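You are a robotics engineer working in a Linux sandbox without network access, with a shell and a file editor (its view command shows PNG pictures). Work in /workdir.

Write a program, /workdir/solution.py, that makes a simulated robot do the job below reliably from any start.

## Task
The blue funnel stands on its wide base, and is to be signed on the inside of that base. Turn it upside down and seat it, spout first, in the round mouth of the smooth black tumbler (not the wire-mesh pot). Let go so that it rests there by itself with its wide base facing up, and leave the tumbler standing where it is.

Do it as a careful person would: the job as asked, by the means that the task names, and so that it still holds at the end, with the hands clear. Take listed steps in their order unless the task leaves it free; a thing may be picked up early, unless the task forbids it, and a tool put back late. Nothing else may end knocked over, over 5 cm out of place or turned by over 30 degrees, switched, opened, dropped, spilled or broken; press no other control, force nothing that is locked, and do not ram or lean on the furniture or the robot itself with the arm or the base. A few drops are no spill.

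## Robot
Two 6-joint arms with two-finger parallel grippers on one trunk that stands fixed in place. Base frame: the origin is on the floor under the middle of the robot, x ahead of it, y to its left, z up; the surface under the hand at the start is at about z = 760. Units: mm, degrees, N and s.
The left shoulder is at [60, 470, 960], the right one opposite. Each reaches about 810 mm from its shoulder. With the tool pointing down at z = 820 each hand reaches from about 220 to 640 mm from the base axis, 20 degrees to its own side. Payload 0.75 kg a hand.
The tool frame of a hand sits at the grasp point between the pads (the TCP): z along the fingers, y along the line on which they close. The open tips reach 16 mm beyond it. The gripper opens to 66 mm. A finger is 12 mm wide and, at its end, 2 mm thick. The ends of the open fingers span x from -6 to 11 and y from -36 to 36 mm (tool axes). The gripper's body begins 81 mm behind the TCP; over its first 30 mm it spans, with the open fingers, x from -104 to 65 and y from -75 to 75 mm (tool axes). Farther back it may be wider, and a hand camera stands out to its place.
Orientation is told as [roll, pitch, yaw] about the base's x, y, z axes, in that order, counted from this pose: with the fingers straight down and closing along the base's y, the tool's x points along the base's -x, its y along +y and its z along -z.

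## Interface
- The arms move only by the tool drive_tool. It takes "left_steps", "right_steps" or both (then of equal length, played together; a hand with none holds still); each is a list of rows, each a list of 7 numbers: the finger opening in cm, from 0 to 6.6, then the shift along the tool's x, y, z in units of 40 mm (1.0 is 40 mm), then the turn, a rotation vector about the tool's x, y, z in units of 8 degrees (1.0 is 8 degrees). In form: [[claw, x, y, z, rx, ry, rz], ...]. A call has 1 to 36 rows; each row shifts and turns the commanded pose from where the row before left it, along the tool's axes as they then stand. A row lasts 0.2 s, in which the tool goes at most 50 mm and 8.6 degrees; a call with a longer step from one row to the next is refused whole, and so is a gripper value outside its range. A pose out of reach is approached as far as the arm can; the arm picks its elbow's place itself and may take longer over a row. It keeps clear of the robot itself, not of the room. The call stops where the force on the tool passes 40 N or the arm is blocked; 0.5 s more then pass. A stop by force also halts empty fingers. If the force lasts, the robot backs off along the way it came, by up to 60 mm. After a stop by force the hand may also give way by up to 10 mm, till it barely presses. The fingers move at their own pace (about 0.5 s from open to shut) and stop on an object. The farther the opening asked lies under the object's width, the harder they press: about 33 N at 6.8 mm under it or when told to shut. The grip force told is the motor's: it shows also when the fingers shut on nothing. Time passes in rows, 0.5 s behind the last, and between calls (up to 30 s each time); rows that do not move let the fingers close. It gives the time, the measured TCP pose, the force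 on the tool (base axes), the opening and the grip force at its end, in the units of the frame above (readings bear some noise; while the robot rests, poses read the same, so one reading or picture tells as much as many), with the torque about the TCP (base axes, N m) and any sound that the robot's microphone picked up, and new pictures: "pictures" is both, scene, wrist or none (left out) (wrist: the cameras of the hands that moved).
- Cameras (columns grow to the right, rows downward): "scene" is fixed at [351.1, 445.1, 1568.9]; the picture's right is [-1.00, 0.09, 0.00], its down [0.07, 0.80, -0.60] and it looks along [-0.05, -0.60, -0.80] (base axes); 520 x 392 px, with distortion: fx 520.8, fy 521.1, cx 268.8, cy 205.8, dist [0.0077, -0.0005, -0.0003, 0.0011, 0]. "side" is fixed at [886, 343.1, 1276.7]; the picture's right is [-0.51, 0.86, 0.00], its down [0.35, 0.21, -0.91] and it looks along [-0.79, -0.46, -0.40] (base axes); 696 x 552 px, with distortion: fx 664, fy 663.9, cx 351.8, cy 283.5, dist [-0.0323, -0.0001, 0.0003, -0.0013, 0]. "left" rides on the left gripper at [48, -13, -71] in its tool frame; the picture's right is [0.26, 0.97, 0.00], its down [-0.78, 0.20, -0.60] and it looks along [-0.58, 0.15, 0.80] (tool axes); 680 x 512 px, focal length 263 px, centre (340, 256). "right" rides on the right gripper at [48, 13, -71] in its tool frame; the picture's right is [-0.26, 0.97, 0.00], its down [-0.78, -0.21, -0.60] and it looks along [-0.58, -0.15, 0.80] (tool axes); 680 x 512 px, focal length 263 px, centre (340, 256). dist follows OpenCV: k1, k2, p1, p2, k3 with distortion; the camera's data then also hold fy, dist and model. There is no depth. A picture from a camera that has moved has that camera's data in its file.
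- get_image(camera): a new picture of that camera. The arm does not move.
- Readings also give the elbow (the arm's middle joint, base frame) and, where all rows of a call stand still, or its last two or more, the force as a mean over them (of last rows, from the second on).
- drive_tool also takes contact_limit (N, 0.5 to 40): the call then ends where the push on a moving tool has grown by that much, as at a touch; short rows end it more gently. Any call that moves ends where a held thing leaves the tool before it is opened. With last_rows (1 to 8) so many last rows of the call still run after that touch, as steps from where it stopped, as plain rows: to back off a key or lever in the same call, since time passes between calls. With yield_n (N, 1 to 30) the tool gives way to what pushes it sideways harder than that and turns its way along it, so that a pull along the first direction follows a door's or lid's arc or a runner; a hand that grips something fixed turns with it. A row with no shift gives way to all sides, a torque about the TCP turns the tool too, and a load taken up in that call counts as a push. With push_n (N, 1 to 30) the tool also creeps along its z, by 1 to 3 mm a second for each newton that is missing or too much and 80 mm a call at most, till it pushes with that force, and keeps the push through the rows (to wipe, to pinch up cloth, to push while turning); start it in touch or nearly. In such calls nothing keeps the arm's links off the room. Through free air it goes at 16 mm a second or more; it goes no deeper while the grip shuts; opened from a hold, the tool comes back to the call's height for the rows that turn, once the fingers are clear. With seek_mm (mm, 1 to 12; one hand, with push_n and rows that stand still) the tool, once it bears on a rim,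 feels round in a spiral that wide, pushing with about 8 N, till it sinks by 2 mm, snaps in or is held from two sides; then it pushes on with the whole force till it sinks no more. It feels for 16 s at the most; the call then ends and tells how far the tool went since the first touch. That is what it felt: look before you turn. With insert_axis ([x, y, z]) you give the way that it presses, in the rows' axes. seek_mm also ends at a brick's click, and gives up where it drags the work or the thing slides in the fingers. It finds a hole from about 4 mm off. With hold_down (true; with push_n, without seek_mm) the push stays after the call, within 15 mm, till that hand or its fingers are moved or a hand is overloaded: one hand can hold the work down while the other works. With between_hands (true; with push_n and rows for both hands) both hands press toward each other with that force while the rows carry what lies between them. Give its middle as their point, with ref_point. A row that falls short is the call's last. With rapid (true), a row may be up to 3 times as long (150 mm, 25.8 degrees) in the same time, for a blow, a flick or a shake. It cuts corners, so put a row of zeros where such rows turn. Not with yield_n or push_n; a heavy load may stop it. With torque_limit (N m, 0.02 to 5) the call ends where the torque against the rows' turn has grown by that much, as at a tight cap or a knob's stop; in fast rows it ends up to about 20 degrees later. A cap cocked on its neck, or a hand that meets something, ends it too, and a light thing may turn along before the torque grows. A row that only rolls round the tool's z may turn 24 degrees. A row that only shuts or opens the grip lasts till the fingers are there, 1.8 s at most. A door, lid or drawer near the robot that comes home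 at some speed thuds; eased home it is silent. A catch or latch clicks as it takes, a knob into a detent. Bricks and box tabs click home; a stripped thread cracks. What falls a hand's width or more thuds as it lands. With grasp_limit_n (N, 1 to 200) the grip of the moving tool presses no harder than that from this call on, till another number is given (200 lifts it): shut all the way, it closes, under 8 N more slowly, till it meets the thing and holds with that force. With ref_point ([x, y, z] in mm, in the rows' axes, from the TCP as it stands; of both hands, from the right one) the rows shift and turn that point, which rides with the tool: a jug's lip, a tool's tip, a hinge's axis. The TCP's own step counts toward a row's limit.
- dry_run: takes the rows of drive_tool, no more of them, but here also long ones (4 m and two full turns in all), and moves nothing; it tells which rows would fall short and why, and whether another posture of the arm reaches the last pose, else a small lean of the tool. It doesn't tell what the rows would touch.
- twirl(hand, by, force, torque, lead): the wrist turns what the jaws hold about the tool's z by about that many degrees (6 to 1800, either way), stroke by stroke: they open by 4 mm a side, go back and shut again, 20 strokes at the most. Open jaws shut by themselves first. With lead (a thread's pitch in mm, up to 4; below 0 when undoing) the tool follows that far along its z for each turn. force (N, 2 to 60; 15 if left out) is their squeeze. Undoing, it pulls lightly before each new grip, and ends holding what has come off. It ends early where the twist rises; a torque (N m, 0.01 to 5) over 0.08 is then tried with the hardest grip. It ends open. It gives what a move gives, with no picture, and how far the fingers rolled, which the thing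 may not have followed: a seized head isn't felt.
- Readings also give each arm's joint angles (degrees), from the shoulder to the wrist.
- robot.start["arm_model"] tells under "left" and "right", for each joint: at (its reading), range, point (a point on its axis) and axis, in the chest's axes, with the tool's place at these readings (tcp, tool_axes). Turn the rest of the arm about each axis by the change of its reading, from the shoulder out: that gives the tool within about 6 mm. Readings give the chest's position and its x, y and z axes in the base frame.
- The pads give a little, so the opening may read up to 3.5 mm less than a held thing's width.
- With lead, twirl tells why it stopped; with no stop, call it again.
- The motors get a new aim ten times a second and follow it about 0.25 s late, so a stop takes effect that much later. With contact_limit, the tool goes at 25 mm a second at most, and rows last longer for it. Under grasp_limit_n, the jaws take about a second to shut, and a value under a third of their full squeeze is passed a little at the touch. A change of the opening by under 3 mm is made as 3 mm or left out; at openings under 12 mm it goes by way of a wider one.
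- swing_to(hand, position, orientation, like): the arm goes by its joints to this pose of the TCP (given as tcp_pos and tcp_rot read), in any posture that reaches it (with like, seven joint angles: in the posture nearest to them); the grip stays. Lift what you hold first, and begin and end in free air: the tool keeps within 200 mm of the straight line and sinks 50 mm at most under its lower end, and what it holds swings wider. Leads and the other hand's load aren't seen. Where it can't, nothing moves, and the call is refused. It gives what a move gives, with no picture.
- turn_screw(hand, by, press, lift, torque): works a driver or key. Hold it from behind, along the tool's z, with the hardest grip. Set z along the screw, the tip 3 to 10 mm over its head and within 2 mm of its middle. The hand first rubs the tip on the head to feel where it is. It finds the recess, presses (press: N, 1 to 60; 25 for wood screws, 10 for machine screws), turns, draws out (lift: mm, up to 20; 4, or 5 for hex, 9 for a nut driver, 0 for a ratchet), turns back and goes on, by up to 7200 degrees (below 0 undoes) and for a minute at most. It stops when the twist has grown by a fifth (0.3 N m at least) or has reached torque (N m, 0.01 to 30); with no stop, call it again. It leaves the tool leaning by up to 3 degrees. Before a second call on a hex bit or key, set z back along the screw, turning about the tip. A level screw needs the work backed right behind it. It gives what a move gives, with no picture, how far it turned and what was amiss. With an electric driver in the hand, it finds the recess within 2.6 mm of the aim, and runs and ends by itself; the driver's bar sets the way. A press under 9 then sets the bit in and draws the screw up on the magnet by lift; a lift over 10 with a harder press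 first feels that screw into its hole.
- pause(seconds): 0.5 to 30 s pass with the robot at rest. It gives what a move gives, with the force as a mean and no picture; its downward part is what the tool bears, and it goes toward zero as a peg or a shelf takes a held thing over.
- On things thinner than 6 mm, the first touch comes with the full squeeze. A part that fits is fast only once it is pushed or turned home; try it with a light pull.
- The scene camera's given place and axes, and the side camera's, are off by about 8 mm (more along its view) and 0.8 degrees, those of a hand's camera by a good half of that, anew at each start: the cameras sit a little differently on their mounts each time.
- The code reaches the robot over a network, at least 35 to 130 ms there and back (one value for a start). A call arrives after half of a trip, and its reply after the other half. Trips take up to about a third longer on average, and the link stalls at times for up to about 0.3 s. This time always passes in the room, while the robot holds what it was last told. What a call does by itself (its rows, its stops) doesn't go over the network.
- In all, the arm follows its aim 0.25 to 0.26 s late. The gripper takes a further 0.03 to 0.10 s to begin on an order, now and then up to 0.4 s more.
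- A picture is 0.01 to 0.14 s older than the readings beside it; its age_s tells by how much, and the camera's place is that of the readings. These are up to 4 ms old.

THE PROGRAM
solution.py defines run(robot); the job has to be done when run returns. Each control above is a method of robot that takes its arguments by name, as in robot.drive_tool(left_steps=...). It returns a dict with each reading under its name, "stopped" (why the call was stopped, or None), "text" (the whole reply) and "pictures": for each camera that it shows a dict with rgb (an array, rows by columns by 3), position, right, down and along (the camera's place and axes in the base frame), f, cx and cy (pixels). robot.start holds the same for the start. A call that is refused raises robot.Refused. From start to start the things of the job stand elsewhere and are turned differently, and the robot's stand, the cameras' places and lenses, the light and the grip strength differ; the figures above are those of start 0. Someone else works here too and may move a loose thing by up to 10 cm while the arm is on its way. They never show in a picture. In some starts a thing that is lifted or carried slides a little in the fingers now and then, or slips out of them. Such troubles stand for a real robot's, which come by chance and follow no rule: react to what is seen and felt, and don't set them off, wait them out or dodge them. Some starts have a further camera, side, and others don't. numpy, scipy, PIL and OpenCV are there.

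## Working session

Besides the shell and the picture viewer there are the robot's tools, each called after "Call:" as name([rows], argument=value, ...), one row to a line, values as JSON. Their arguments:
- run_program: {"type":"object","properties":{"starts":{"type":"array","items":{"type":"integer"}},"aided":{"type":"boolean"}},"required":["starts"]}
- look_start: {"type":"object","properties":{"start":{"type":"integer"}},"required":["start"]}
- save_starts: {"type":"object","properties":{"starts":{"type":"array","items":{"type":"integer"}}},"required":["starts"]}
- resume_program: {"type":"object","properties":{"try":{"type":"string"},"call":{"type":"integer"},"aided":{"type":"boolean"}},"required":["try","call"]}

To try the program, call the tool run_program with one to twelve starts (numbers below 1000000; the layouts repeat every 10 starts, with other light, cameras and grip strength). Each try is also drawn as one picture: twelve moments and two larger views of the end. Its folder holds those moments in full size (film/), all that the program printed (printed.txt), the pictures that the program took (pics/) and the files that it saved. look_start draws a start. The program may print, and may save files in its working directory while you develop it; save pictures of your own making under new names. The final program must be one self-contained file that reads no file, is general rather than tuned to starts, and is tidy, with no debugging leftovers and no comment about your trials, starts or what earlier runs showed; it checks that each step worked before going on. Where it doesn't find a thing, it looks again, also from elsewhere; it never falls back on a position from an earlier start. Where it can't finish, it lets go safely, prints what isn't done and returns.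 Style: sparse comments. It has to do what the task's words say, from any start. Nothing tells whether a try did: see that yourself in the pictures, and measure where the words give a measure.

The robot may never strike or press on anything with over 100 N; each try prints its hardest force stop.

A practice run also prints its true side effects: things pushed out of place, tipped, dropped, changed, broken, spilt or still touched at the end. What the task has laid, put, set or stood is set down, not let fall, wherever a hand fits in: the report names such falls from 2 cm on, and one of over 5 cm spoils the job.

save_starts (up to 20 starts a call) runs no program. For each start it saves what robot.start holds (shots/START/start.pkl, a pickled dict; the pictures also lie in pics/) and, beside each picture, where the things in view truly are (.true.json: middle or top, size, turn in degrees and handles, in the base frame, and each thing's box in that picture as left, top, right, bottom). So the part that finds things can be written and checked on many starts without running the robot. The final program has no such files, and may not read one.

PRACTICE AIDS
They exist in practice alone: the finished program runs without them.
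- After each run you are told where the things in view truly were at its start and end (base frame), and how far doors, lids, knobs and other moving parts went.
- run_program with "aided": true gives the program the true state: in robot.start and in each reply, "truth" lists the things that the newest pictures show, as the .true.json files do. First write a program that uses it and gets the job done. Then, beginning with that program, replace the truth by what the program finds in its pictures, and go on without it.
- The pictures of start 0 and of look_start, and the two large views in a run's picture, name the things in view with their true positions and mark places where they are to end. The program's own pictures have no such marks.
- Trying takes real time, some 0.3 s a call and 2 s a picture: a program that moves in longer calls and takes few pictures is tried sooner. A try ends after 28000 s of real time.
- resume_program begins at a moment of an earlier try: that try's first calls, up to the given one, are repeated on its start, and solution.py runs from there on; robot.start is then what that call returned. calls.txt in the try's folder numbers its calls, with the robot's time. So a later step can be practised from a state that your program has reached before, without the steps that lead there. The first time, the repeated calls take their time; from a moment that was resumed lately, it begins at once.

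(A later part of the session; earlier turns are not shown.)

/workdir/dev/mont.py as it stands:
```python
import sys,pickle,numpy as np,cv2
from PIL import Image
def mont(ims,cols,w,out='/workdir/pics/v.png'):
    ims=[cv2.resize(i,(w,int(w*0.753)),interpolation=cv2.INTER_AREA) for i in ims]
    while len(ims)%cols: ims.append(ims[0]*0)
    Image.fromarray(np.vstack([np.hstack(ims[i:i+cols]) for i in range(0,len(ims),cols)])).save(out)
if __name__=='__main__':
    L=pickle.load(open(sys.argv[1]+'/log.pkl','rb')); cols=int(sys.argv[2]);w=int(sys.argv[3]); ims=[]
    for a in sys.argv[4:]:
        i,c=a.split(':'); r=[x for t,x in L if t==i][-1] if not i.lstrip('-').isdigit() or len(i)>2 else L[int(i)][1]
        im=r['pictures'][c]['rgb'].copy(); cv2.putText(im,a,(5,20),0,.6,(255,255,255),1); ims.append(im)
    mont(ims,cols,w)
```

```bash
cd /workdir/dev; cat vis.py
```

```text
"""Turns the blue funnel over, by passing it from hand to hand, and seats it in the black tumbler.

Units are mm and radians, in the base frame. Things are found by fitting their outlines to the pictures.
"""
import copy
import itertools

import cv2
import numpy as np
from scipy import ndimage
from scipy.spatial.transform import Rotation as Rot

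DEG = np.pi / 180
UP = np.array([0.0, 0.0, 1.0])
TOOL_DOWN = np.diag([-1.0, 1.0, -1.0])
HANDS = ("left", "right")
TABLE = 760.0

# (radius, height) of the funnel on its wide base: rim, rim band, neck, tip.
FUNNEL = [(57.5, 0.0), (57.3, 4.2), (7.8, 72.7), (5.8, 125.0)]
TUMBLER = [(31.0, 0.0), (36.5, 125.0)]
MOUTH = 34.3
SEAT = 166.0  # height of the seated funnel's wide base over the table
# Corners on the outline of a finger, and rough solids around all of it; y counts from the pad.
FINGER = [(7.7, 0.2, 16.5), (-2.2, 0.2, 16.5), (-18.6, 4.5, -31), (7.7, 1.9, 16.5), (14.6, 15.2, -16)]
FINGER_BULK = [[(x, y, 17.5) for x in (-3, 9) for y in (-1, 3)] + [(x, y, -50) for x in (-27, 25) for y in (4, 32)],
               [(x, y, z) for x in (-27, 23) for y in (4, 30) for z in (-42, -95)]]


# ---------------------------------------------------------------- geometry

def unit(v):
    v = np.asarray(v, float)
    return v / (np.linalg.norm(v, axis=-1, keepdims=True) + 1e-12)


def norm(v):
    return float(np.linalg.norm(v))


def turn(rotvec):
    return Rot.from_rotvec(rotvec).as_matrix()


def rotvec(R):
    return Rot.from_matrix(R).as_rotvec()


def angle(a, b):
    return float(np.arccos(np.clip(unit(a) @ unit(b), -1, 1)))


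def swing(a, b):
    """The shortest rotation that takes direction a to direction b."""
    return turn(unit(np.cross(a, b)) * angle(a, b))


def across(v, axis):
    return unit(v - axis * (v @ axis))


def heading(azimuth):
    return np.array([np.cos(azimuth), np.sin(azimuth), 0.0])


def frame(z, y=None):
    z = unit(z)
    y = across(np.eye(3)[np.argmin(abs(z))] if y is None else np.asarray(y, float), z)
    return np.stack([np.cross(y, z), y, z], 1)


def lathe(profile, n=72):
    a = np.linspace(0, 2 * np.pi, n, endpoint=False)
    rings = [np.stack([r * np.cos(a), r * np.sin(a), np.full(n, h)], 1) for r, h in profile]
    return np.vstack(rings)


def fingers(corners, gap):
    return [(np.array(corners, float) + [0, gap / 2, 0]) * [1, side, 1] for side in (-1, 1)]


def tool_pose(reply, hand):
    R = Rot.from_euler("xyz", reply[hand + "_tcp_rot"], degrees=True).as_matrix()
    return np.array(reply[hand + "_tcp_pos"], float), R @ TOOL_DOWN


# ---------------------------------------------------------------- vision

class Body:
    """Convex parts with a pose, and how far that pose may be off: shifts in base axes, turns in its own."""

    def __init__(self, parts, colour, p, R, slack, profile=None, hole=None):
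        self.parts, self.colour = parts, colour
        self.p, self.R, self.slack = np.array(p, float), R, np.array(slack, float)
        self.profile, self.hole = profile, hole

    @property
    def axis(self):
        return self.R[:, 2]

    def placed(self, V):
        return V @ self.R.T + self.p

    def screens(self, eye, P):
        """Which points the body's wall hides from the eye."""
        radii, heights = np.array(self.profile).T
        ray = (P[:, None] + unit(eye - P)[:, None] * np.arange(1, 240, 3.0)[:, None] - self.p) @ self.R
        outside = np.hypot(ray[..., 0], ray[..., 1]) > np.interp(ray[..., 2], heights, radii)
        beside = (ray[..., 2] > -2) & (ray[..., 2] < heights[-1] + 2)
        return ((outside[:, 1:] != outside[:, :-1]) & beside[:, 1:]).any(1)


FUNNEL_PARTS = [lathe(FUNNEL[:3]), lathe(FUNNEL[2:], 24)]
TUMBLER_PARTS = [lathe(TUMBLER)]


def make_funnel(p, axis, standing=False):
    """p is the middle of the wide base; the axis runs from there to the spout's tip."""
    slack = [60, 60, 0.5, 1e-3, 1e-3, 1e-4] if standing else [40, 40, 40, 15 * DEG, 15 * DEG, 1e-4]
    return Body(FUNNEL_PARTS, "blue", p, frame(axis), slack, FUNNEL)


def make_tumbler(p):
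    slack, mouth = [60, 60, 0.5, 1e-3, 1e-3, 1e-4], lathe([(MOUTH, TUMBLER[1][1])])
    return Body(TUMBLER_PARTS, "dark", [p[0], p[1], TABLE], np.eye(3), slack, TUMBLER, mouth)


def inner(samples, px=2.5):
    """Of samples taken every half pixel across an outline, those that many pixels farther in."""
    return np.roll(samples, int(2 * px), 1)


def outer(samples, px=3.0):
    return inner(samples, -px)


class View:
    """A picture and its camera, whose pose is corrected by a shift and a spin about a pivot."""

    def __init__(self, name, picture):
        self.name = name
        self.given = (np.array(picture["position"], float),
                      frame(picture["along"], picture["down"]))
        self.focal = np.array([picture["f"], picture.get("fy", picture["f"])], float)
        self.centre = np.array([picture["cx"], picture["cy"]], float) - 0.5
        self.dist = picture.get("dist")
        self.pivot, self.slack = self.given[0], np.array([8.0] * 3 + [0.6 * DEG] * 3)
        self.error = self.prior = np.zeros(6)
        self.tool = None
        self.screen = {}  # for a body's colour, the other body that may hide parts of it

        self.rgb = rgb = cv2.GaussianBlur(np.asarray(picture["rgb"], np.float32), (0, 0), 0.7)
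        r, g, b = rgb[..., 0], rgb[..., 1], rgb[..., 2]
        self.shape = r.shape
        self.value = rgb.max(2)
        blueness = (b - r) / (b + r + 30)
        labels, _ = ndimage.label((blueness > 0.055) & (b > g) & (b > 32))
        self.blue = np.isin(labels, np.unique(labels[(blueness > 0.17) & (b > g + 8) & (labels > 0)]))
        self.dark = (self.value < 90) & (self.value - rgb.min(2) < 45) & ~self.blue
        sheen = ndimage.binary_dilation(self.blue, iterations=7) & (blueness > -0.08) & ~self.dark
        self.bluish = self.blue | (sheen & (self.value < 200))
        self.dull = self.blue | ((r < 175) & (r - b < 60)) | ((g < 240) & (r - b < 28))
        self.hidden = np.zeros(self.shape, bool)

    def ride(self, nominal, mount, gap):
        """Puts the camera on a hand, whose read pose is only roughly true."""
        R = self.given[1] @ nominal[1].T
        p = self.given[0] - R @ nominal[0]
        self.tool = (p, R)
        self.given = (p + R @ mount[0], R @ mount[1])
        self.pivot, self.slack = p, np.array([8.0] * 3 + [3.5 * DEG] * 3)
        bulk = [V for corners in FINGER_BULK for V in fingers(corners, gap)]
        self.hidden = self.silhouette(Body(bulk, "dark", p, R, np.zeros(6))) & (self.value < 115) & ~self.blue
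        self.hidden = ndimage.binary_dilation(self.hidden, iterations=2)

    def pinned(self):
        """This view, with its correction taken as known."""
        view = copy.copy(self)
        view.prior, view.slack = self.error, self.slack / 100
        return view

    def corrected(self, p, R):
        spin = turn(self.error[3:])
        return self.pivot + self.error[:3] + spin @ (p - self.pivot), spin @ R

    def project(self, P):
        p, R = self.corrected(*self.given)
        d = (P - p) @ R
        depth = d[..., 2]
        xy = d[..., :2] / np.maximum(depth, 2)[..., None]
        if self.dist is not None:
            k1, k2, p1, p2, k3 = self.dist
            x, y = xy[..., 0], xy[..., 1]
            s = np.minimum(x * x + y * y, 1.5)
            xy = xy * (1 + s * (k1 + s * (k2 + s * k3)))[..., None] + np.stack(
                [2 * p1 * x * y + p2 * (s + 2 * x * x), p1 * (s + 2 * y * y) + 2 * p2 * x * y], -1)
        return np.clip(xy, -40, 40) * self.focal + self.centre, depth

    def at_height(self, uv, z):
        p, R = self.corrected(*self.given)
        ray = R @ np.append((uv - self.centre) / self.focal, 1)
        return p + ray * (z - p[2]) / ray[2] if ray[2] * (z - p[2]) > 0 else None

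    def contains(self, uv, margin=1):
        return np.all((uv > margin) & (uv < np.array(self.shape[::-1]) - 1 - margin), axis=-1)

    def pick(self, image, uv):
        col = np.clip(np.rint(uv[..., 0]).astype(int), 0, self.shape[1] - 1)
        row = np.clip(np.rint(uv[..., 1]).astype(int), 0, self.shape[0] - 1)
        return image[row, col]

    def hulls(self, body, parts):
        found = []
        for V in parts:
            uv, depth = self.project(body.placed(V))
            if depth.max() > 10:
                order = cv2.convexHull(uv.astype(np.float32), returnPoints=False)[:, 0]
                found.append((V[order], uv[order], depth[order]))
        return found

    def silhouette(self, body):
        mask = np.zeros(self.shape, np.uint8)
        for _, uv, _ in self.hulls(body, body.parts):
            cv2.fillConvexPoly(mask, np.rint(uv * 8).astype(np.int32), 1, shift=3)
        return mask > 0

    def outline(self, body, step=4.0):
        """Points of the body on its outline, with their outward normals and the length each stands for."""
        hulls, rows = self.hulls(body, body.parts), [np.zeros((0, 8))]
        holes = [] if body.hole is None else self.hulls(body, [body.hole])
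        for k, (V, uv, depth) in enumerate(hulls + holes):
            edge = np.roll(uv, -1, 0) - uv
            length = np.linalg.norm(edge, axis=1)
            count = np.clip(np.ceil(length / step), 1, 80).astype(int) * (np.minimum(depth, np.roll(depth, -1)) > 10)
            i = np.repeat(np.arange(len(V)), count)
            s = (np.arange(len(i)) - np.repeat(np.cumsum(count) - count, count) + 0.5) / count[i]
            X = V[i] + s[:, None] * (np.roll(V, -1, 0)[i] - V[i])
            at = self.project(body.placed(X))[0]
            normal = unit(edge[i][:, ::-1] * [1, -1])
            keep = self.contains(at, 4)
            for _, other, _ in hulls[:k] + hulls[k + 1:]:
                out = unit((np.roll(other, -1, 0) - other)[:, ::-1] * [1, -1])
                beyond = ((at + normal) @ out.T - (other * out).sum(1)).max(1)
                keep &= beyond > 0.5 if k < len(hulls) else beyond < -4
            rows.append(np.column_stack([X, at, normal, length[i] / count[i]])[keep])
        rows = np.vstack(rows)
        if body.colour in self.screen:
            rows = rows[~self.screen[body.colour].screens(self.corrected(*self.given)[0], body.placed(rows[:, :3]))]
        return rows[:, :3], rows[:, 3:5], rows[:, 5:7], rows[:, 7]

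    def edges(self, body, reach):
        """Seeks the body's edge within reach of each outline point."""
        X, at, normal, length = self.outline(body)
        if not len(X):
            return X, at, normal, length
        t = np.arange(-reach - 4, reach + 4.1, 0.5)
        uv = at[:, None] + normal[:, None] * t[None, :, None]
        line = cv2.remap(self.rgb, uv.astype(np.float32), None, cv2.INTER_LINEAR, borderMode=cv2.BORDER_REPLICATE)
        step = outer(line, 1) - inner(line, 1)
        blue, value = self.pick(self.blue, uv), line.max(2)
        if body.colour == "blue":
            slope = np.linalg.norm(step, axis=2) / 1.5
            good = inner(self.pick(self.dull, uv)) & ~outer(blue)
            good &= inner(blue) | (step[..., 0] > 0) | (outer(value) < 30)
            worth = np.where(inner(blue), 1.0, 0.7)
        else:
            slope = step[..., :2].mean(2)
            good = (inner(value) < 0.72 * outer(value, 1.5)) & (inner(value, 4) < 135) & ~outer(blue) & ~inner(blue)
            worth = 1.0
        free = self.contains(uv) & ~self.pick(self.hidden, uv)
        good &= inner(free) & outer(free) & (abs(t) <= reach)
        good &= (slope > 10) & (slope >= inner(slope, 0.5)) & (slope > outer(slope, 0.5))
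        good &= np.linalg.norm(step, axis=2) > 0.36 * np.linalg.norm(outer(line, 4) - inner(line, 4), axis=2)
        best = np.argmax(good * worth * np.sqrt(abs(slope)) / (1 + (t / reach) ** 2), axis=1)
        rows = np.arange(len(X))
        a, b, c = (slope[rows, np.clip(best + k, 0, len(t) - 1)] for k in (-1, 0, 1))
        offset = t[best] + 0.25 * (a - c) / np.minimum(a - 2 * b + c, -1e-6)
        ok = good[rows, best]
        return X[ok], (at + normal * offset[:, None])[ok], normal[ok], length[ok]


def fit(views, bodies, reaches=(24, 16, 10, 6, 4, 3, 2), edges=None):
    """Adjusts bodies and cameras together, to the edges within each reach or to those given per (body, view).

    Returns the length of outline that an edge meets, per body and view.
    """
    priors = [(b.p.copy(), b.R.copy()) for b in bodies]
    pairs = list(edges or np.ndindex(len(bodies), len(views)))
    first_view, first_bias = 6 * len(bodies), 6 * (len(bodies) + len(views))
    slack = np.concatenate([x.slack for x in bodies + views] + [np.full(len(pairs), 0.3)])
    bias, met = np.zeros(len(pairs)), np.zeros((len(bodies), len(views)))
    for reach in reaches:
        found = [edges[i, j] if edges else views[j].edges(bodies[i], reach) for i, j in pairs]
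        for _ in range(3):
            state = [np.append(b.p - p, rotvec(R.T @ b.R)) for b, (p, R) in zip(bodies, priors)]
            H = np.diag(slack ** -2)
            g = H @ np.concatenate(state + [v.error - v.prior for v in views] + [bias])
            for k, ((i, j), (X, target, normal, length)) in enumerate(zip(pairs, found)):
                body, view = bodies[i], views[j]
                P = body.placed(X)
                uv, depth = view.project(P)
                r = ((uv - target) * normal).sum(1) + bias[k]
                pull = np.column_stack([normal * view.focal, -(normal * (uv - view.centre)).sum(1)])
                pull = pull @ view.corrected(*view.given)[1].T / np.maximum(depth, 10)[:, None]
                J = np.column_stack([pull, np.cross(X, pull @ body.R), -pull,
                                     -np.cross(P - view.pivot - view.error[:3], pull), np.ones(len(r))])
                scale = max(0.5, reach / 4)
                w = length / 10 / (scale ** 2 + r ** 2)
                at = np.r_[6 * i:6 * i + 6, first_view + 6 * j:first_view + 6 * j + 6, first_bias + k]
                H[np.ix_(at, at)] += J.T @ (J * w[:, None])
                g[at] += J.T @ (w * r)
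                met[i, j] = length[abs(r) < 1.2].sum()
            step = -np.linalg.solve(H, g)
            for i, body in enumerate(bodies):
                body.p, body.R = body.p + step[6 * i:6 * i + 3], body.R @ turn(step[6 * i + 3:6 * i + 6])
            for j, view in enumerate(views):
                view.error = view.error + step[first_view + 6 * j:first_view + 6 * j + 6]
            bias = bias + step[first_bias:]
    return met


def nominal_mount(reply, hand):
    p, R = tool_pose(reply, hand)
    picture = reply["pictures"][hand]
    return (picture["position"] - p) @ R, R.T @ frame(picture["along"], picture["down"])


def fit_mount(reply, hand):
    """Where the hand's camera sits in the tool frame, from the outline of the open fingers; and how well that fits."""
    view = View(hand, reply["pictures"][hand])
    view.given = nominal_mount(reply, hand)
    view.pivot, view.slack = view.given[0], np.array([5.0] * 3 + [0.35 * DEG] * 3)
    pair = Body(fingers(FINGER, reply[hand + "_finger_gap"]), "dark", np.zeros(3), np.eye(3), [1e-3] * 3 + [1e-5] * 3)
    best = (0.0, view.given)
    for guess in (0, -10, 10):
        view.error = np.append(guess * view.given[1][:, 2], np.zeros(3))
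        met = fit([view], [pair], (26, 18, 12, 8, 5, 3, 2)).sum()
        if met > best[0]:
            best = (met, view.corrected(*view.given))
    return best[1], best[0]


def best_shift(view, body, reach):
    """The shift in pixels, within reach, that lays the body's silhouette best on its colour."""
    if body.colour == "blue":
        score = view.blue * 1.0 - ~(view.bluish | view.dark | view.hidden)
    else:
        score = np.where(view.hidden | view.blue, 0.0, np.where(view.value < 110, 1.0, -1.0))
    shape = view.silhouette(body)
    if shape.sum() < 50:
        return np.zeros(2)
    rim = ndimage.binary_dilation(shape, iterations=6)
    rows, cols = ndimage.find_objects(rim * 1)[0]
    stencil = shape * 1.0 - (rim & ~shape) * (body.colour == "dark") * 2.0
    window = np.pad(score, reach)[rows.start:rows.stop + 2 * reach, cols.start:cols.stop + 2 * reach]
    match = cv2.matchTemplate(window.astype(np.float32), stencil[rows, cols].astype(np.float32), cv2.TM_CCORR)
    dv, du = np.mgrid[-reach:reach + 1, -reach:reach + 1]
    k = np.argmax(match - 0.04 * shape.sum() * np.hypot(du, dv) / reach)
    return np.array([du.flat[k], dv.flat[k]], float)


def aim_view(view, body, reach):
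    """Turns the camera so that the body is expected about where it shows."""
    du, dv = best_shift(view, body, reach) / view.focal
    p, R = view.corrected(*view.given)
    depth = view.project(body.p + 50 * body.axis)[1]
    ray = unit(body.p + 50 * body.axis - p)
    moved = unit(ray + (R @ [du, dv, 0]) * depth / norm(body.p + 50 * body.axis - p))
    spin = swing(moved, ray) @ turn(view.error[3:])
    view.error = np.append(p - view.pivot - spin @ (view.given[0] - view.pivot), rotvec(spin))


def slide_body(view, body, reach):
    """Slides the body at its height to about where it shows."""
    middle = body.p + 45 * body.axis
    there = view.at_height(view.project(middle)[0] + best_shift(view, body, reach), middle[2])
    if there is not None:
        body.p = body.p + there - middle


def agreement(view, body):
    """How well a picture bears out the body.

    Gives the share of the whole outline that an edge meets, that share of the outline in sight,
    and the share of the area that has a fitting colour.
    """
    points, at, _, whole = view.outline(body)
    X, target, normal, length = view.edges(body, 3 if view.tool else 2)
    uv, depth = view.project(body.placed(X))
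    met = length[abs(((uv - target) * normal).sum(1)) < np.maximum(1.3, 0.6 * view.focal[0] / depth)].sum()
    corners = view.project(body.placed(np.vstack(body.parts)))[0].astype(np.float32)
    around = cv2.arcLength(cv2.convexHull(corners), True)
    shape = ndimage.binary_erosion(view.silhouette(body), iterations=2) & ~view.hidden
    if body.colour in view.screen:
        shape &= ~view.silhouette(view.screen[body.colour])
    if body.colour == "blue":
        right = view.dull if (shape & view.blue).sum() > 0.3 * (shape & ~view.dark).sum() else view.blue
    else:
        right = view.bluish | (view.value < 170)
        whole = whole * (points[:, 2] > 45)  # lower down the glossy wall mirrors the table
    in_sight = whole[~view.pick(view.hidden, at)].sum()
    return met / max(around, 1), met / max(in_sight, 1), (shape & right).sum() / max(shape.sum(), 40)


def support(view, body):
    """The share of the outline in sight that an edge meets, or zero if the picture doesn't bear out the body."""
    whole, in_sight, area = agreement(view, body)
    return in_sight if whole > 0.25 and in_sight > 0.45 and area > 0.85 else 0.0


def on_table(p):
    return 180 < p[0] < 850 and abs(p[1]) < 750


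def tumbler_guesses(view):
    """Places on the table where a dark shape like the tumbler's shows."""
    grid = np.stack(np.meshgrid(np.arange(220, 800, 8.0), np.arange(-700, 700, 8.0), [TABLE]), -1)[:, :, 0]
    away = unit((grid - view.given[0]) * [1, 1, 0])
    side = np.cross(UP, away)
    (r0, _), (r1, top) = TUMBLER
    probes = [(a, top, 1) for a in range(-90, 91, 30)] + [(a, 0, -1) for a in (140, 180, 220)]
    probes += [(a, h, 0) for a in (-90, 90) for h in (25, 50, 75, 100)]
    score = np.zeros(grid.shape[:2])
    for a, h, lift in probes:
        out, r = away * np.cos(a * DEG) + side * np.sin(a * DEG), r0 + (r1 - r0) * h / top
        (u, depth), (v, _) = (view.project(grid + out * (r + d) + UP * (h + 0.5 * d * lift)) for d in (-7, 8))
        inside, outside = view.pick(view.value, u), view.pick(view.value, v)
        seen = view.contains(u) & (depth > 50) & ~view.pick(view.hidden, u)
        score += seen & (inside < np.minimum(135, 0.72 * outside))
    for h in (top, 0.7 * top):
        score *= view.pick(view.value, view.project(grid + UP * h)[0]) < 80
    peaks = (score == ndimage.maximum_filter(score, 9)) & (score >= 0.5 * len(probes))
    guesses = []
    for p in grid[peaks][np.argsort(-score[peaks])]:
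        if all(norm(p - q) > 40 for q in guesses):
            guesses.append(p)
    return guesses[:4]


def mouth_is_black(view, tumbler):
    uv = view.project(tumbler.placed(lathe([(8, 125), (16, 125), (24, 125)], 24)))[0]
    seen = view.contains(uv) & ~view.pick(view.hidden | view.bluish, uv)
    return seen.sum() < 12 or np.percentile(view.pick(view.value, uv[seen]), 90) < 60


def funnel_guesses(view):
    """Resting poses of the funnel, on its base or on its side, that might explain each blue patch."""
    (rim, _), (tip, length) = FUNNEL[0], FUNNEL[-1]
    dip = np.arctan2(rim - tip, length)
    labels, _ = ndimage.label(view.blue)
    sizes = np.bincount(labels.ravel())[1:]
    for k in np.argsort(-sizes)[:4]:
        p = view.at_height(np.array(ndimage.center_of_mass(labels == k + 1))[::-1], TABLE + 35)
        if p is None or not on_table(p) or sizes[k] * (view.project(p)[1] / view.focal[0]) ** 2 < 2000:
            continue
        yield make_funnel([p[0], p[1], TABLE], UP, standing=True)
        for azimuth in np.arange(12) * 30 * DEG:
            axis = heading(azimuth) * np.cos(dip) - UP * np.sin(dip)
            lying = make_funnel(np.append(p[:2] - 25 * axis[:2], TABLE + rim * np.cos(dip)), axis)
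            lying.R, lying.slack = frame(axis, UP), np.array([60, 60, 3, 3 * DEG, 30 * DEG, 1e-4])
            yield lying


def detect(view, colour):
    """The funnel or the tumbler that this picture shows best, if it shows one, with a score."""
    guesses = funnel_guesses(view) if colour == "blue" else map(make_tumbler, tumbler_guesses(view))
    best = (0.0, None)
    for body in guesses:
        trial = copy.copy(view)
        for reach in (30, 10):
            slide_body(trial, body, reach)
        fit([trial], [body], (12, 8, 5, 3, 2))
        outline, _, area = agreement(trial, body)
        if outline > max(0.5, best[0]) and area > 0.9 and (colour == "blue" or mouth_is_black(trial, body)):
            best = (outline, body)
            if outline > 0.85:
                break
    return best


def tab_direction(view, funnel):
    """Which way the flat tab stands out from the rim."""
    body = ndimage.binary_dilation(view.silhouette(funnel), iterations=1)
    score = np.where(body | view.hidden, 0.4, np.where(view.bluish, 1.0, 0.3 * view.dull))
    patch = np.array([(r, s, 1.0) for r in (62, 66, 70, 74) for s in (-7, 0, 7)])
    spins = [turn(a * UP) for a in np.arange(72) * 5 * DEG]
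    uv = view.project(funnel.placed(np.array([patch @ S.T for S in spins])))[0]
    best = np.argmax(np.where(view.contains(uv), view.pick(score, uv), 0.4).mean(1))
    return funnel.R @ spins[best][:, 0]
```

```bash
cd /workdir/dev; cat arm.py; cat lg.py; cat fault.py; cat mk.sh; cat wrap.py; cat dbg.py
```

```text
# ---------------------------------------------------------------- arms

OUT_OF_REACH = 1000.0


class Arm:
    """One arm's kinematics, and what it was last told."""

    def __init__(self, name, start):
        model = start["arm_model"][name]
        chest, axes = np.array(start["chest position"], float), np.array(start["chest axes"], float)
        self.name = name
        self.used = [i for i, a in enumerate(model["axis"]) if np.any(a)]
        self.axes = unit(np.array(model["axis"])[self.used] @ axes)
        self.points = np.array(model["point"])[self.used] @ axes + chest
        self.zero = np.array(model["at"])[self.used] * DEG
        self.range = np.array(model["range"])[self.used] * DEG
        tool = np.array(model["tool_axes"]) @ axes
        self.tool = (np.array(model["tcp"]) @ axes + chest, frame(tool[2], tool[1]))
        self.shoulder = self.points[1]
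        self.aim = tool_pose(start, name)
        self.opening = min(66.0, start[name + "_finger_gap"])
        self.nominal = self.mount = nominal_mount(start, name)

    def forward(self, q):
        R, t, axes, points = np.eye(3), np.zeros(3), [], []
        for axis, point, step in zip(self.axes, self.points, turn(self.axes * (q - self.zero)[:, None])):
            axes.append(R @ axis)
            points.append(R @ point + t)
            R, t = R @ step, t + R @ (point - step @ point)
        p = R @ self.tool[0] + t
        return p, R @ self.tool[1], np.vstack([np.cross(axes, p - np.array(points)).T, 200 * np.array(axes).T])

    def inverse(self, pose, q):
        for _ in range(12):
            p, R, J = self.forward(q)
            miss = np.append(pose[0] - p, 200 * rotvec(pose[1] @ R.T))
            if norm(miss) < 1:
                break
            q = q + np.clip(np.linalg.solve(J.T @ J + 100 * np.eye(6), J.T @ miss), -0.4, 0.4)
        return q, norm(miss)

    def strain(self, poses, q):
        """How near a way comes to joint limits, full stretch or a straight wrist."""
        worst = miss = 0.0
        for pose in poses:
            q, miss = self.inverse(pose, q)
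            room = np.minimum(q - self.range[:, 0], self.range[:, 1] - q) / DEG
            if miss > 15 or room.min() < 0:
                return OUT_OF_REACH
            tight = np.append((25 - room) / 10, [(70 - q[2] / DEG) / 18, (30 - abs(q[4]) / DEG) / 10])
            worst = max(worst, float((np.maximum(0, tight) ** 2).sum()))
        return worst if miss < 3 else OUT_OF_REACH


def way(start, goal, mm=50.0, deg=15.0, ref=np.zeros(3)):
    """Poses from start to goal, on which the tool's point ref goes straight."""
    (p0, R0), (p1, R1) = start, goal
    spin = rotvec(R1 @ R0.T)
    a, b = p0 + R0 @ ref, p1 + R1 @ ref
    n = int(max(1, np.ceil((norm(b - a) + norm(spin) * norm(ref)) / mm), np.ceil(norm(spin) / (deg * DEG))))
    poses = []
    for s in np.arange(1, n + 1) / n:
        R = turn(s * spin) @ R0
        poses.append((a + s * (b - a) - R @ ref, R))
    return poses


def route(start, goals, **steps):
    return [pose for a, b in zip([start] + goals, goals) for pose in way(a, b, **steps)]


class Trouble(Exception):
    """A step did not work."""


class Rig:
    """The robot: moves by poses, and hands out views."""

    def __init__(self, robot):
        self.robot, self.reply = robot, robot.start
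        self.arms = {hand: Arm(hand, robot.start) for hand in HANDS}
        self.cameras = list(robot.start["pictures"])
        self.fixed = [name for name in robot.start["pictures"] if name not in HANDS]

    def pose(self, hand):
        return tool_pose(self.reply, hand)

    def joints(self, hand):
        return np.array(self.reply[hand + "_joint angles"])[self.arms[hand].used] * DEG

    def gap(self, hand):
        return self.reply[hand + "_finger_gap"]

    def strain(self, hand, goals, ref=np.zeros(3)):
        arm = self.arms[hand]
        return arm.strain(route(arm.aim, goals, ref=ref), self.joints(hand))

    def easiest(self, hand, options, ref=np.zeros(3)):
        """Of (cost, goals) options, the goals that suit the arm best."""
        best = (OUT_OF_REACH, None)
        for cost, goals in sorted(options, key=lambda option: option[0]):
            if cost < best[0]:
                cost += self.strain(hand, goals, ref)
                best = min(best, (cost, goals), key=lambda option: option[0])
        if best[1] is None:
            raise Trouble(f"out of the {hand} arm's reach")
        return best[1]

    def play(self, hand, poses, rest):
        arm = self.arms[hand]
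        poses = poses + [poses[-1] if poses else arm.aim] * rest
        for first in range(0, len(poses), 36):
            rows = []
            for p, R in poses[first:first + 36]:
                shift, spin = (p - arm.aim[0]) @ arm.aim[1] / 40, rotvec(arm.aim[1].T @ R) / (8 * DEG)
                rows.append([round(float(x), 5) for x in (arm.opening / 10, *shift, *spin)])
                arm.aim = (p, R)
            self.reply = self.robot.drive_tool(**{hand + "_steps": rows})
            if self.reply["stopped"] or "out of reach" in self.reply["text"]:
                arm.aim = self.pose(hand)
                break
        if self.reply["stopped"]:
            raise Trouble(f"the {hand} arm stopped: {self.reply['stopped']}")

    def go(self, hand, goals, mm=30.0, deg=6.5, ref=np.zeros(3)):
        self.play(hand, route(self.arms[hand].aim, goals, mm=mm, deg=deg, ref=ref), 1)

    def nudge(self, hand, shift, spin=np.eye(3), mm=10.0, run_up=np.zeros(3)):
        """Moves the command by a shift and a turn in base axes, so that the joints' lag carries over."""
        p, R = self.arms[hand].aim
        before = [(p + shift - run_up, spin @ R)] * 2 if run_up.any() else []
        self.go(hand, before + [(p + shift, spin @ R)], mm, 4.0)

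    def swing_to(self, hand, pose):
        rot = Rot.from_matrix(pose[1] @ TOOL_DOWN).as_euler("xyz", degrees=True)
        self.reply = self.robot.swing_to(hand=hand, position=pose[0].tolist(), orientation=rot.tolist())
        self.arms[hand].aim = self.pose(hand)

    def grip(self, hand, opening):
        self.arms[hand].opening = opening
        self.play(hand, [], 2)

    def view(self, name):
        view = View(name, self.robot.get_image(camera=name)["pictures"][name])
        if name in HANDS:
            view.ride(self.arms[name].nominal, self.arms[name].mount, self.gap(name))
        return view
import sys,pickle,glob,numpy as np,cv2
from mont import mont
def folder(run):
    a,_,b=str(run).partition('/'); return glob.glob(f'/workdir/runs/{int(a):03d}_start{b or "*"}')[0]
def load(run):
    f=open(folder(run)+'/log.pkl','rb'); L=[]
    while True:
        try: L.append(pickle.load(f))
        except EOFError: return L
if __name__=='__main__':
    L=load(sys.argv[1]); ims=[]
    for a in sys.argv[4:]:
        i,_,c=a.partition(':'); P=L[int(i)][2]['pictures']; im=P[c or list(P)[0]]['rgb'].copy(); cv2.putText(im,a,(5,22),0,.7,(255,255,255),2); ims.append(im)
    mont(ims,int(sys.argv[2]),int(sys.argv[3]))


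# ---- development only: opens the fingers once in mid-carry
import os, sys, zlib
def inject(robot, kinds):
    rng = np.random.default_rng(zlib.crc32(repr(robot.start['left_tcp_pos'] + robot.start['left_force']).encode()))
    kind = kinds[rng.integers(len(kinds))]; share = rng.uniform(0.3, 1.0); state = {'done': not kind}
    first = dict(robot.start); first['pictures'] = {k: v for k, v in first['pictures'].items() if k != 'side' or not NOSIDE}
    if kind == 'T':
        old = Job.hover
        def hover(s):
            if not state['done']:
                state['done'] = True; d = rng.uniform(40, 100) * heading(rng.uniform(0, 6.3)); s.tumbler.p = s.tumbler.p + d; print('Trouble: FAULT T', d)
            old(s)
        Job.hover = hover
    if kind == 'R':
        old = Job.is_seated
        def is_seated(s):
            if old(s) and state.get('n', 0) < 2: state['n'] = state.get('n', 0) + 1; print('Trouble: FAULT R'); return False
            return old(s)
        Job.is_seated = is_seated
    if kind == 'S':
        old = Job.pass_over; state['n'] = 0
        def pass_over(s):
            state['n'] += 1
            if not state['done']:
                s.lift(TABLE + 155); down = Job.set_down
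                def set_down(s): state['done'] = True; down(s)
                Job.set_down = set_down; raise Trouble('FAULT S')
            old(s)
        Job.pass_over = pass_over
    if kind in 'MN' and kind:
        old = Job.take
        def take(s, hand, widths):
            if not state['done'] and (widths is SPOUT_WIDTHS) == (kind == 'M'):
                state['done'] = True; print('Trouble: FAULT', kind); R = s.rig.pose(hand)[1]
                s.rig.nudge(hand, R @ ([rng.choice([-1, 1]) * rng.uniform(6, 14), 0, 0] if kind == 'M' else [0, 0, -rng.uniform(42, 60)]))
            old(s, hand, widths)
        Job.take = take
    if kind == 'H':
        old_pick = Job.pick_by_spout; old_reach = Job.reach
        def pick(s):
            Job.reach = lambda s, hand, body: 0 if (hand == 'right') == (body is s.funnel) else 999
            try: old_pick(s)
            finally: Job.reach = old_reach
        Job.pick_by_spout = pick
    class Faulty:
        start = first; Refused = robot.Refused
        def __getattr__(s, name): return getattr(robot, name)
        def drive_tool(s, **kw):
            names = []; f = sys._getframe()
            while f: names.append(f.f_code.co_name); f = f.f_back
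            key = next(iter(kw)); rows = kw[key]
            here = ('A' if 'lift' in names and 'pass_over' in names else 'B' if 'carry' in names and 'pass_over' in names else
                    'C' if 'hover' in names and 'lift' not in names else 'D' if 'nudge' in names and 'seat' in names and 'let_go' not in names else '')
            if state['done'] or here != kind or rows[0][0] > 0: return robot.drive_tool(**kw)
            state['done'] = True; k = max(1, int(len(rows) * share))
            robot.drive_tool(**{key: rows[:k]}); robot.drive_tool(**{key: [[4.0, 0, 0, 0, 0, 0, 0]] * 6})
            r = dict(robot.drive_tool(**{key: [[0, 0, 0, 0, 0, 0, 0]] * 2})); r['stopped'] = f'FAULT {kind} {share:.2f}'
            return r
    return Faulty()
cd /workdir/dev; (cat vis.py arm.py job.py dbg.py fault.py; echo "FAULTS = '$1' or ['']; NOSIDE = '$2'"; cat wrap.py) > ../solution.py; python -m py_compile ../solution.py && echo built
_run = run
def run(robot):
    import sys, io, re
    spy = Spy(inject(robot, FAULTS)); out = sys.stdout; sys.stdout = log = open('full.txt', 'w')
    try: _run(spy)
    finally:
        sys.stdout = out; log.close()
        for m in re.findall(r'(?:#\d+ \S+)?(?:Trouble:|The funnel rests|Not done|\[\'(?!.*allow)[a-z ]{12}).*', open('full.txt').read()): print(m[:130])


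# ---- development only
import pickle, time
np.set_printoptions(precision=1, suppress=True, linewidth=200)
class Spy:
    def __init__(s, robot):
        s.r = robot; s.start = robot.start; s.Refused = robot.Refused; s.n = 0
        s.f = open('log.pkl', 'wb'); pickle.dump(('start', {}, robot.start), s.f)
    def __getattr__(s, name):
        def call(**kw):
            r = getattr(s.r, name)(**kw); s.n += 1
            pickle.dump((name, kw, r), s.f); s.f.flush()
            for h in HANDS:
                if h + '_steps' in kw and name == 'drive_tool':
                    print(f"  #{s.n} t{r['t']} {h[0]} n{len(kw[h+'_steps'])} p{np.array(r[h+'_tcp_pos']).round()} q{np.array(r[h+'_joint angles'])[[0,1,3,4,5,6]].round()} F{np.array(r[h+'_force']).round()} gap {r[h+'_finger_gap']}/{r[h+'_grasp_force']}", r['stopped'] or '', [l for l in r['text'].split('\n') if not l.startswith(('left_','right_','chest','t:')) and 'allow a turn' not in l] or '')
            if name == 'get_image': print(f"  #{s.n} {kw['camera']}", end='')
            return r
        return call
def truth(r, name='funnel'):
    for t in r.get('truth', []):
        if t['name'] == name: return {k: v for k, v in t.items() if k in ('centre', 'yaw', 'tilt', 'foot_top_z')}

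def DEBUG(*a): pass
```

```bash
cd /workdir; cat runs/019_start9054/full.txt | cut -c1-200 | head -70; ls runs/019_start9054 runs/019_start9054/film; ls runs/019_start9054/pics | head -80
```

```text
  #1 scene  #2 right  #3 left  #4 side    found [372.8  82.2 760. ] [0. 0. 1.] tab [-0.9 -0.3  0. ] tumbler [ 428.  -250.4  760. ]
  #5 t6.0 l n10 p[ 381.  259. 1073.] q[33.  6. 80.  1. 95. 33.] F[ 6. -4. -3.] gap 65.9/0.0  
  #6 t9.5 r n14 p[344.  26. 950.] q[60. 26. 80. -1. 45.  0.] F[ -9. -15.  -0.] gap 65.9/0.1  
  #7 right  #8 right    miss [  3.8   1.9 113.2] [ 3.9 -0.4 -2.3]
  #9 t12.0 r n7 p[355.  50. 898.] q[62. 34. 76. -8. 40.  5.] F[ -8. -16.   1.] gap 65.9/0.1  
  #10 right    miss [ 0.5 -1.1 54. ] [ 0.7 -0.5  0.1]
  #11 t13.6 r n4 p[362.  60. 876.] q[62. 38. 74. -9. 38.  6.] F[ -8. -16.   3.] gap 65.9/0.1  
  #12 right    miss [-1.  -1.7 27.8] [-0.4 -0.3 -1. ]
  #13 t15.2 r n4 p[370.  74. 852.] q[62. 43. 70. -9. 37.  5.] F[ -9. -15.   3.] gap 65.9/0.1  
  #14 right    miss [-0.4 -2.  -1.4] [0.7 0.3 1.1]
  #15 t16.8 r n2 p[371.  75. 852.] q[62. 43. 70. -9. 37.  5.] F[-4. -7.  3.] gap 16.5/33.0  
  #16 right  #17 t19.2 r n8 p[372.  76. 977.] q[62. 39. 52. -7. 61.  1.] F[ 0.  1. -9.] gap 16.5/32.3  
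  #18 right  #19 t24.2 r n18 p[458. -82. 994.] q[ 30.  27. 111. 132.  64. -69.] F[2. 2. 6.] gap 15.8/32.9  
  #20 right  #21 t27.8 l n13 p[ 416.   96. 1108.] q[34.  4. 94. 52. 46. 23.] F[-10.   9.  -4.] gap 65.9/0.2  
  #22 right  #23 left    miss [ -5.   -5.3 130.3] [-3.7  0.2  0.6]
  #24 t30.8 l n10 p[ 437.   32. 1067.] q[40. 17. 82. 46. 42. 30.] F[-13.  12.  -4.] gap 65.9/0.1  
  #25 left    miss [-4.5 -1.  49.7] [-0.1 -0.  -0.3]
  #26 t32.4 l n4 p[ 447.   10. 1052.] q[41. 21. 78. 45. 41. 31.] F[-13.  12.  -3.] gap 65.9/0.1  
  #27 left    miss [-0.4 -0.8 21.1] [ 0.  -0.1 -0.1]
  #28 t34.2 l n4 p[ 452.   -8. 1040.] q[42. 25. 75. 44. 40. 32.] F[-13.  14.  -2.] gap 65.9/0.0  
  #29 left    miss [-0.4 -0.8 -0.6] [ 0.3 -0.1 -0. ]
  #30 t35.8 l n2 p[ 453.   -8. 1040.] q[42. 25. 74. 44. 40. 33.] F[-12.  12.  -0.] gap 2.5/33.2  
  #31 left  #32 t37.4 r n2 p[459. -83. 991.] q[ 30.  27. 111. 133.  64. -68.] F[1. 1. 2.] gap 65.9/0.2  
  #33 t39.2 r n6 p[ 437. -147.  971.] q[ 23.  24. 122. 128.  72. -71.] F[12.  7. -9.] gap 65.9/0.0  
  #34 t43.4 r n18 p[ 379. -262. 1082.] q[33.  4. 81. -0. 94. 33.] F[-12.  -8.  -9.] gap 65.9/0.1  
  #35 left  #36 t45.2 l n5 p[ 454.  -10. 1079.] q[42. 25. 66. 37. 48. 42.] F[-7.  6. -8.] gap 2.5/33.3  
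  #37 leftTrouble: out of the left arm's reach
  #38 t46.9 r n3 p[ 379. -261. 1082.] q[33.  4. 81. -0. 94. 33.] F[-9. -8. -6.] gap 65.9/0.1  
  #39 leftTrouble: out of the left arm's reach
  #40 t48.5 r n3 p[ 379. -261. 1082.] q[33.  4. 81. -0. 94. 33.] F[-9. -6. -6.] gap 65.9/0.0  
  #41 leftTrouble: out of the left arm's reach
  #42 t50.2 r n3 p[ 379. -261. 1082.] q[33.  4. 81. -0. 94. 33.] F[-7. -5. -4.] gap 65.9/0.1  
  #43 leftTrouble: out of the left arm's reach
  #44 t51.9 r n3 p[ 379. -261. 1082.] q[33.  4. 81. -0. 94. 33.] F[-6. -5. -3.] gap 65.9/0.0  
  #45 t57.7 l n25 p[414. -87. 865.] q[ 60.  46.  66. -18.  31. 145.] F[ 2. -3.  6.] gap 2.5/32.9  
  #46 t59.5 l n2 p[415. -87. 865.] q[ 60.  46.  66. -18.  31. 146.] F[-0.  1.  0.] gap 65.9/0.0  
  #47 t64.1 l n20 p[ 382.  260. 1071.] q[33.  6. 81.  1. 95. 33.] F[ 3. -2. -6.] gap 65.9/0.2  
  #48 scene  #49 right  #50 left  #51 side    found [384.3 -89.7 812.1] [ 0.8 -0.5 -0.4] tab [-0.6 -0.4 -0.7] tumbler [ 428.2 -250.3  760. ]
  #52 t67.7 l n3 p[ 382.  260. 1072.] q[33.  6. 81.  1. 95. 33.] F[ 3. -4. -4.] gap 65.9/0.0  
  #53 t70.9 r n13 p[346. -89. 939.] q[ 69.  25.  87. -42.  74.  35.] F[1. 2. 6.] gap 65.9/0.0  
  #54 right    miss [-11.7  -6.6 102.3] [1.5 1.2 0.5]
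  #55 t73.1 r n7 p[ 384. -100.  902.] q[ 64.  31.  86. -44.  70.  35.] F[ -8. -14.   2.] gap 65.9/0.0  
  #56 right    miss [-2.5  0.3 48.3] [-0.  -0.4  0.8]
  #57 t74.7 r n4 p[ 401. -104.  882.] q[ 62.  33.  86. -45.  67.  36.] F[ -8. -12.   4.] gap 65.9/0.0  
  #58 right    miss [ 0.1  1.7 21.6] [-0.2  0.1 -0.6]
  #59 t76.4 r n4 p[ 415. -107.  868.] q[ 60.  35.  86. -46.  64.  37.] F[-0.  1.  5.] gap 65.9/0.1  
  #60 right    miss [5.  3.  1.7] [ 0.2  0.6 -0.3]
  #61 t78.8 r n8 p[ 412. -109.  864.] q[ 61.  35.  87. -46.  64.  37.] F[-1.  1.  6.] gap 65.9/0.0  
  #62 right    miss [-0.7  0.7 -0.1] [ 0.   0.4 -0.6]
  #63 t80.4 r n2 p[ 412. -109.  864.] q[ 61.  35.  86. -46.  64.  37.] F[ -6. -11.   5.] gap 15.0/33.2  
Trouble: the right hand missed its grip
  #64 t81.6 l n3 p[ 382.  261. 1075.] q[32.  5. 80.  1. 95. 33.] F[ 6. -4. -0.] gap 65.9/0.0  
  #65 t83.2 r n2 p[ 411. -110.  862.] q[ 61.  35.  87. -46.  64.  37.] F[-2. -3.  2.] gap 65.9/0.1  
  #66 t85.0 r n6 p[370. -96. 894.] q[ 66.  32.  85. -43.  72.  36.] F[ 2.  0. -9.] gap 65.9/0.2  
  #67 t88.7 r n15 p[ 383. -256. 1072.] q[34.  6. 80. -0. 95. 33.] F[15. 11.  3.] gap 65.9/0.0  
  #68 scene  #69 right  #70 left  #71 side    found [386.3 -84.4 812.1] [ 0.8 -0.5 -0.4] tab [-0.5 -0.8  0.2] tumbler [ 428.1 -250.5  760. ]
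  #72 t92.8 l n3 p[ 382.  262. 1077.] q[32.  5. 80.  1. 95. 33.] F[ 4. -3.  1.] gap 65.9/0.0  
  #73 t96.0 r n13 p[348. -82. 939.] q[ 68.  27.  83. -40.  76.  35.] F[-0.  2.  5.] gap 65.9/0.1  
  #74 right    miss [ -7.   -5.6 102.7] [ 2.2  0.1 -0.6]
  #75 t98.2 r n7 p[385. -95. 903.] q[ 64.  31.  85. -44.  70.  36.] F[-4. -5.  4.] gap 65.9/0.1  
  #76 right    miss [ 0.9  2.2 49.6] [0.1 0.1 0.1]
  #77 t99.8 r n4 p[ 401. -101.  882.] q[ 62.  34.  85. -46.  67.  37.] F[0. 3. 5.] gap 65.9/0.2  
  #78 right    miss [ 2.7  1.9 21.8] [-0.  -0.3  0.8]
  #79 t101.4 r n4 p[ 412. -108.  864.] q[ 61.  35.  86. -47.  64.  39.] F[0. 3. 6.] gap 65.9/0.2  
  #80 right    miss [-0.7  2.2 -0.3] [ 0.   0.5 -1.1]
  #81 t103.0 r n2 p[ 413. -108.  863.] q[ 61.  35.  86. -48.  64.  40.] F[0. 2. 7.] gap 14.4/32.5  
Trouble: the right hand missed its grip
  #82 t104.2 l n3 p[ 382.  262. 1078.] q[32.  5. 80.  1. 95. 33.] F[ 4. -1.  0.] gap 65.9/0.1  
  #83 t105.6 r n2 p[ 412. -108.  863.] q[ 61.  35.  86. -47.  64.  40.] F[-2. -1.  5.] gap 65.9/0.0  
  #84 t107.4 r n6 p[370. -94. 893.] q[ 66.  32.  85. -44.  72.  38.] F[ 1.  0. -9.] gap 65.9/0.1  
runs/019_start9054:
calls.txt
film
film.png
full.txt
log.pkl
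pics
printed.txt
solution.py

runs/019_start9054/film:
00_0s.png
01_12s.png
02_36s.png
03_58s.png
04_76s.png
05_89s.png
06_111s.png
07_133s.png
08_155s.png
09_177s.png
10_210s.png
11_242s.png
000_left.json
000_left.png
000_right.json
000_right.png
000_scene.json
000_scene.png
000_side.json
000_side.png
001_scene.json
001_scene.png
002_right.json
002_right.png
003_left.json
003_left.png
004_side.json
004_side.png
008_right.json
008_right.png
009_right.json
009_right.png
012_right.json
012_right.png
014_right.json
014_right.png
016_right.json
016_right.png
018_right.json
018_right.png
021_right.json
021_right.png
023_right.json
023_right.png
026_right.json
026_right.png
027_left.json
027_left.png
030_left.json
030_left.png
032_left.json
032_left.png
034_left.json
034_left.png
037_left.json
037_left.png
042_left.json
042_left.png
044_left.json
044_left.png
046_left.json
046_left.png
049_left.json
049_left.png
051_left.json
051_left.png
058_scene.json
058_scene.png
059_right.json
059_right.png
060_left.json
060_left.png
061_side.json
061_side.png
065_right.json
065_right.png
067_right.json
067_right.png
069_right.json
069_right.png
072_right.json
072_right.png
074_right.json
074_right.png
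082_scene.json
082_scene.png
083_right.json
083_right.png
084_left.json
084_left.png
085_side.json
085_side.png
```

```bash
cd /workdir/dev; rm -f /workdir/pics/v.png; python lg.py 19/9054 3 640 49 54 60 62 74 80; ls -la /workdir/pics/v.png
```

```text
-rw-r--r-- 1 agent agent 2503707 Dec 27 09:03 /workdir/pics/v.png
```

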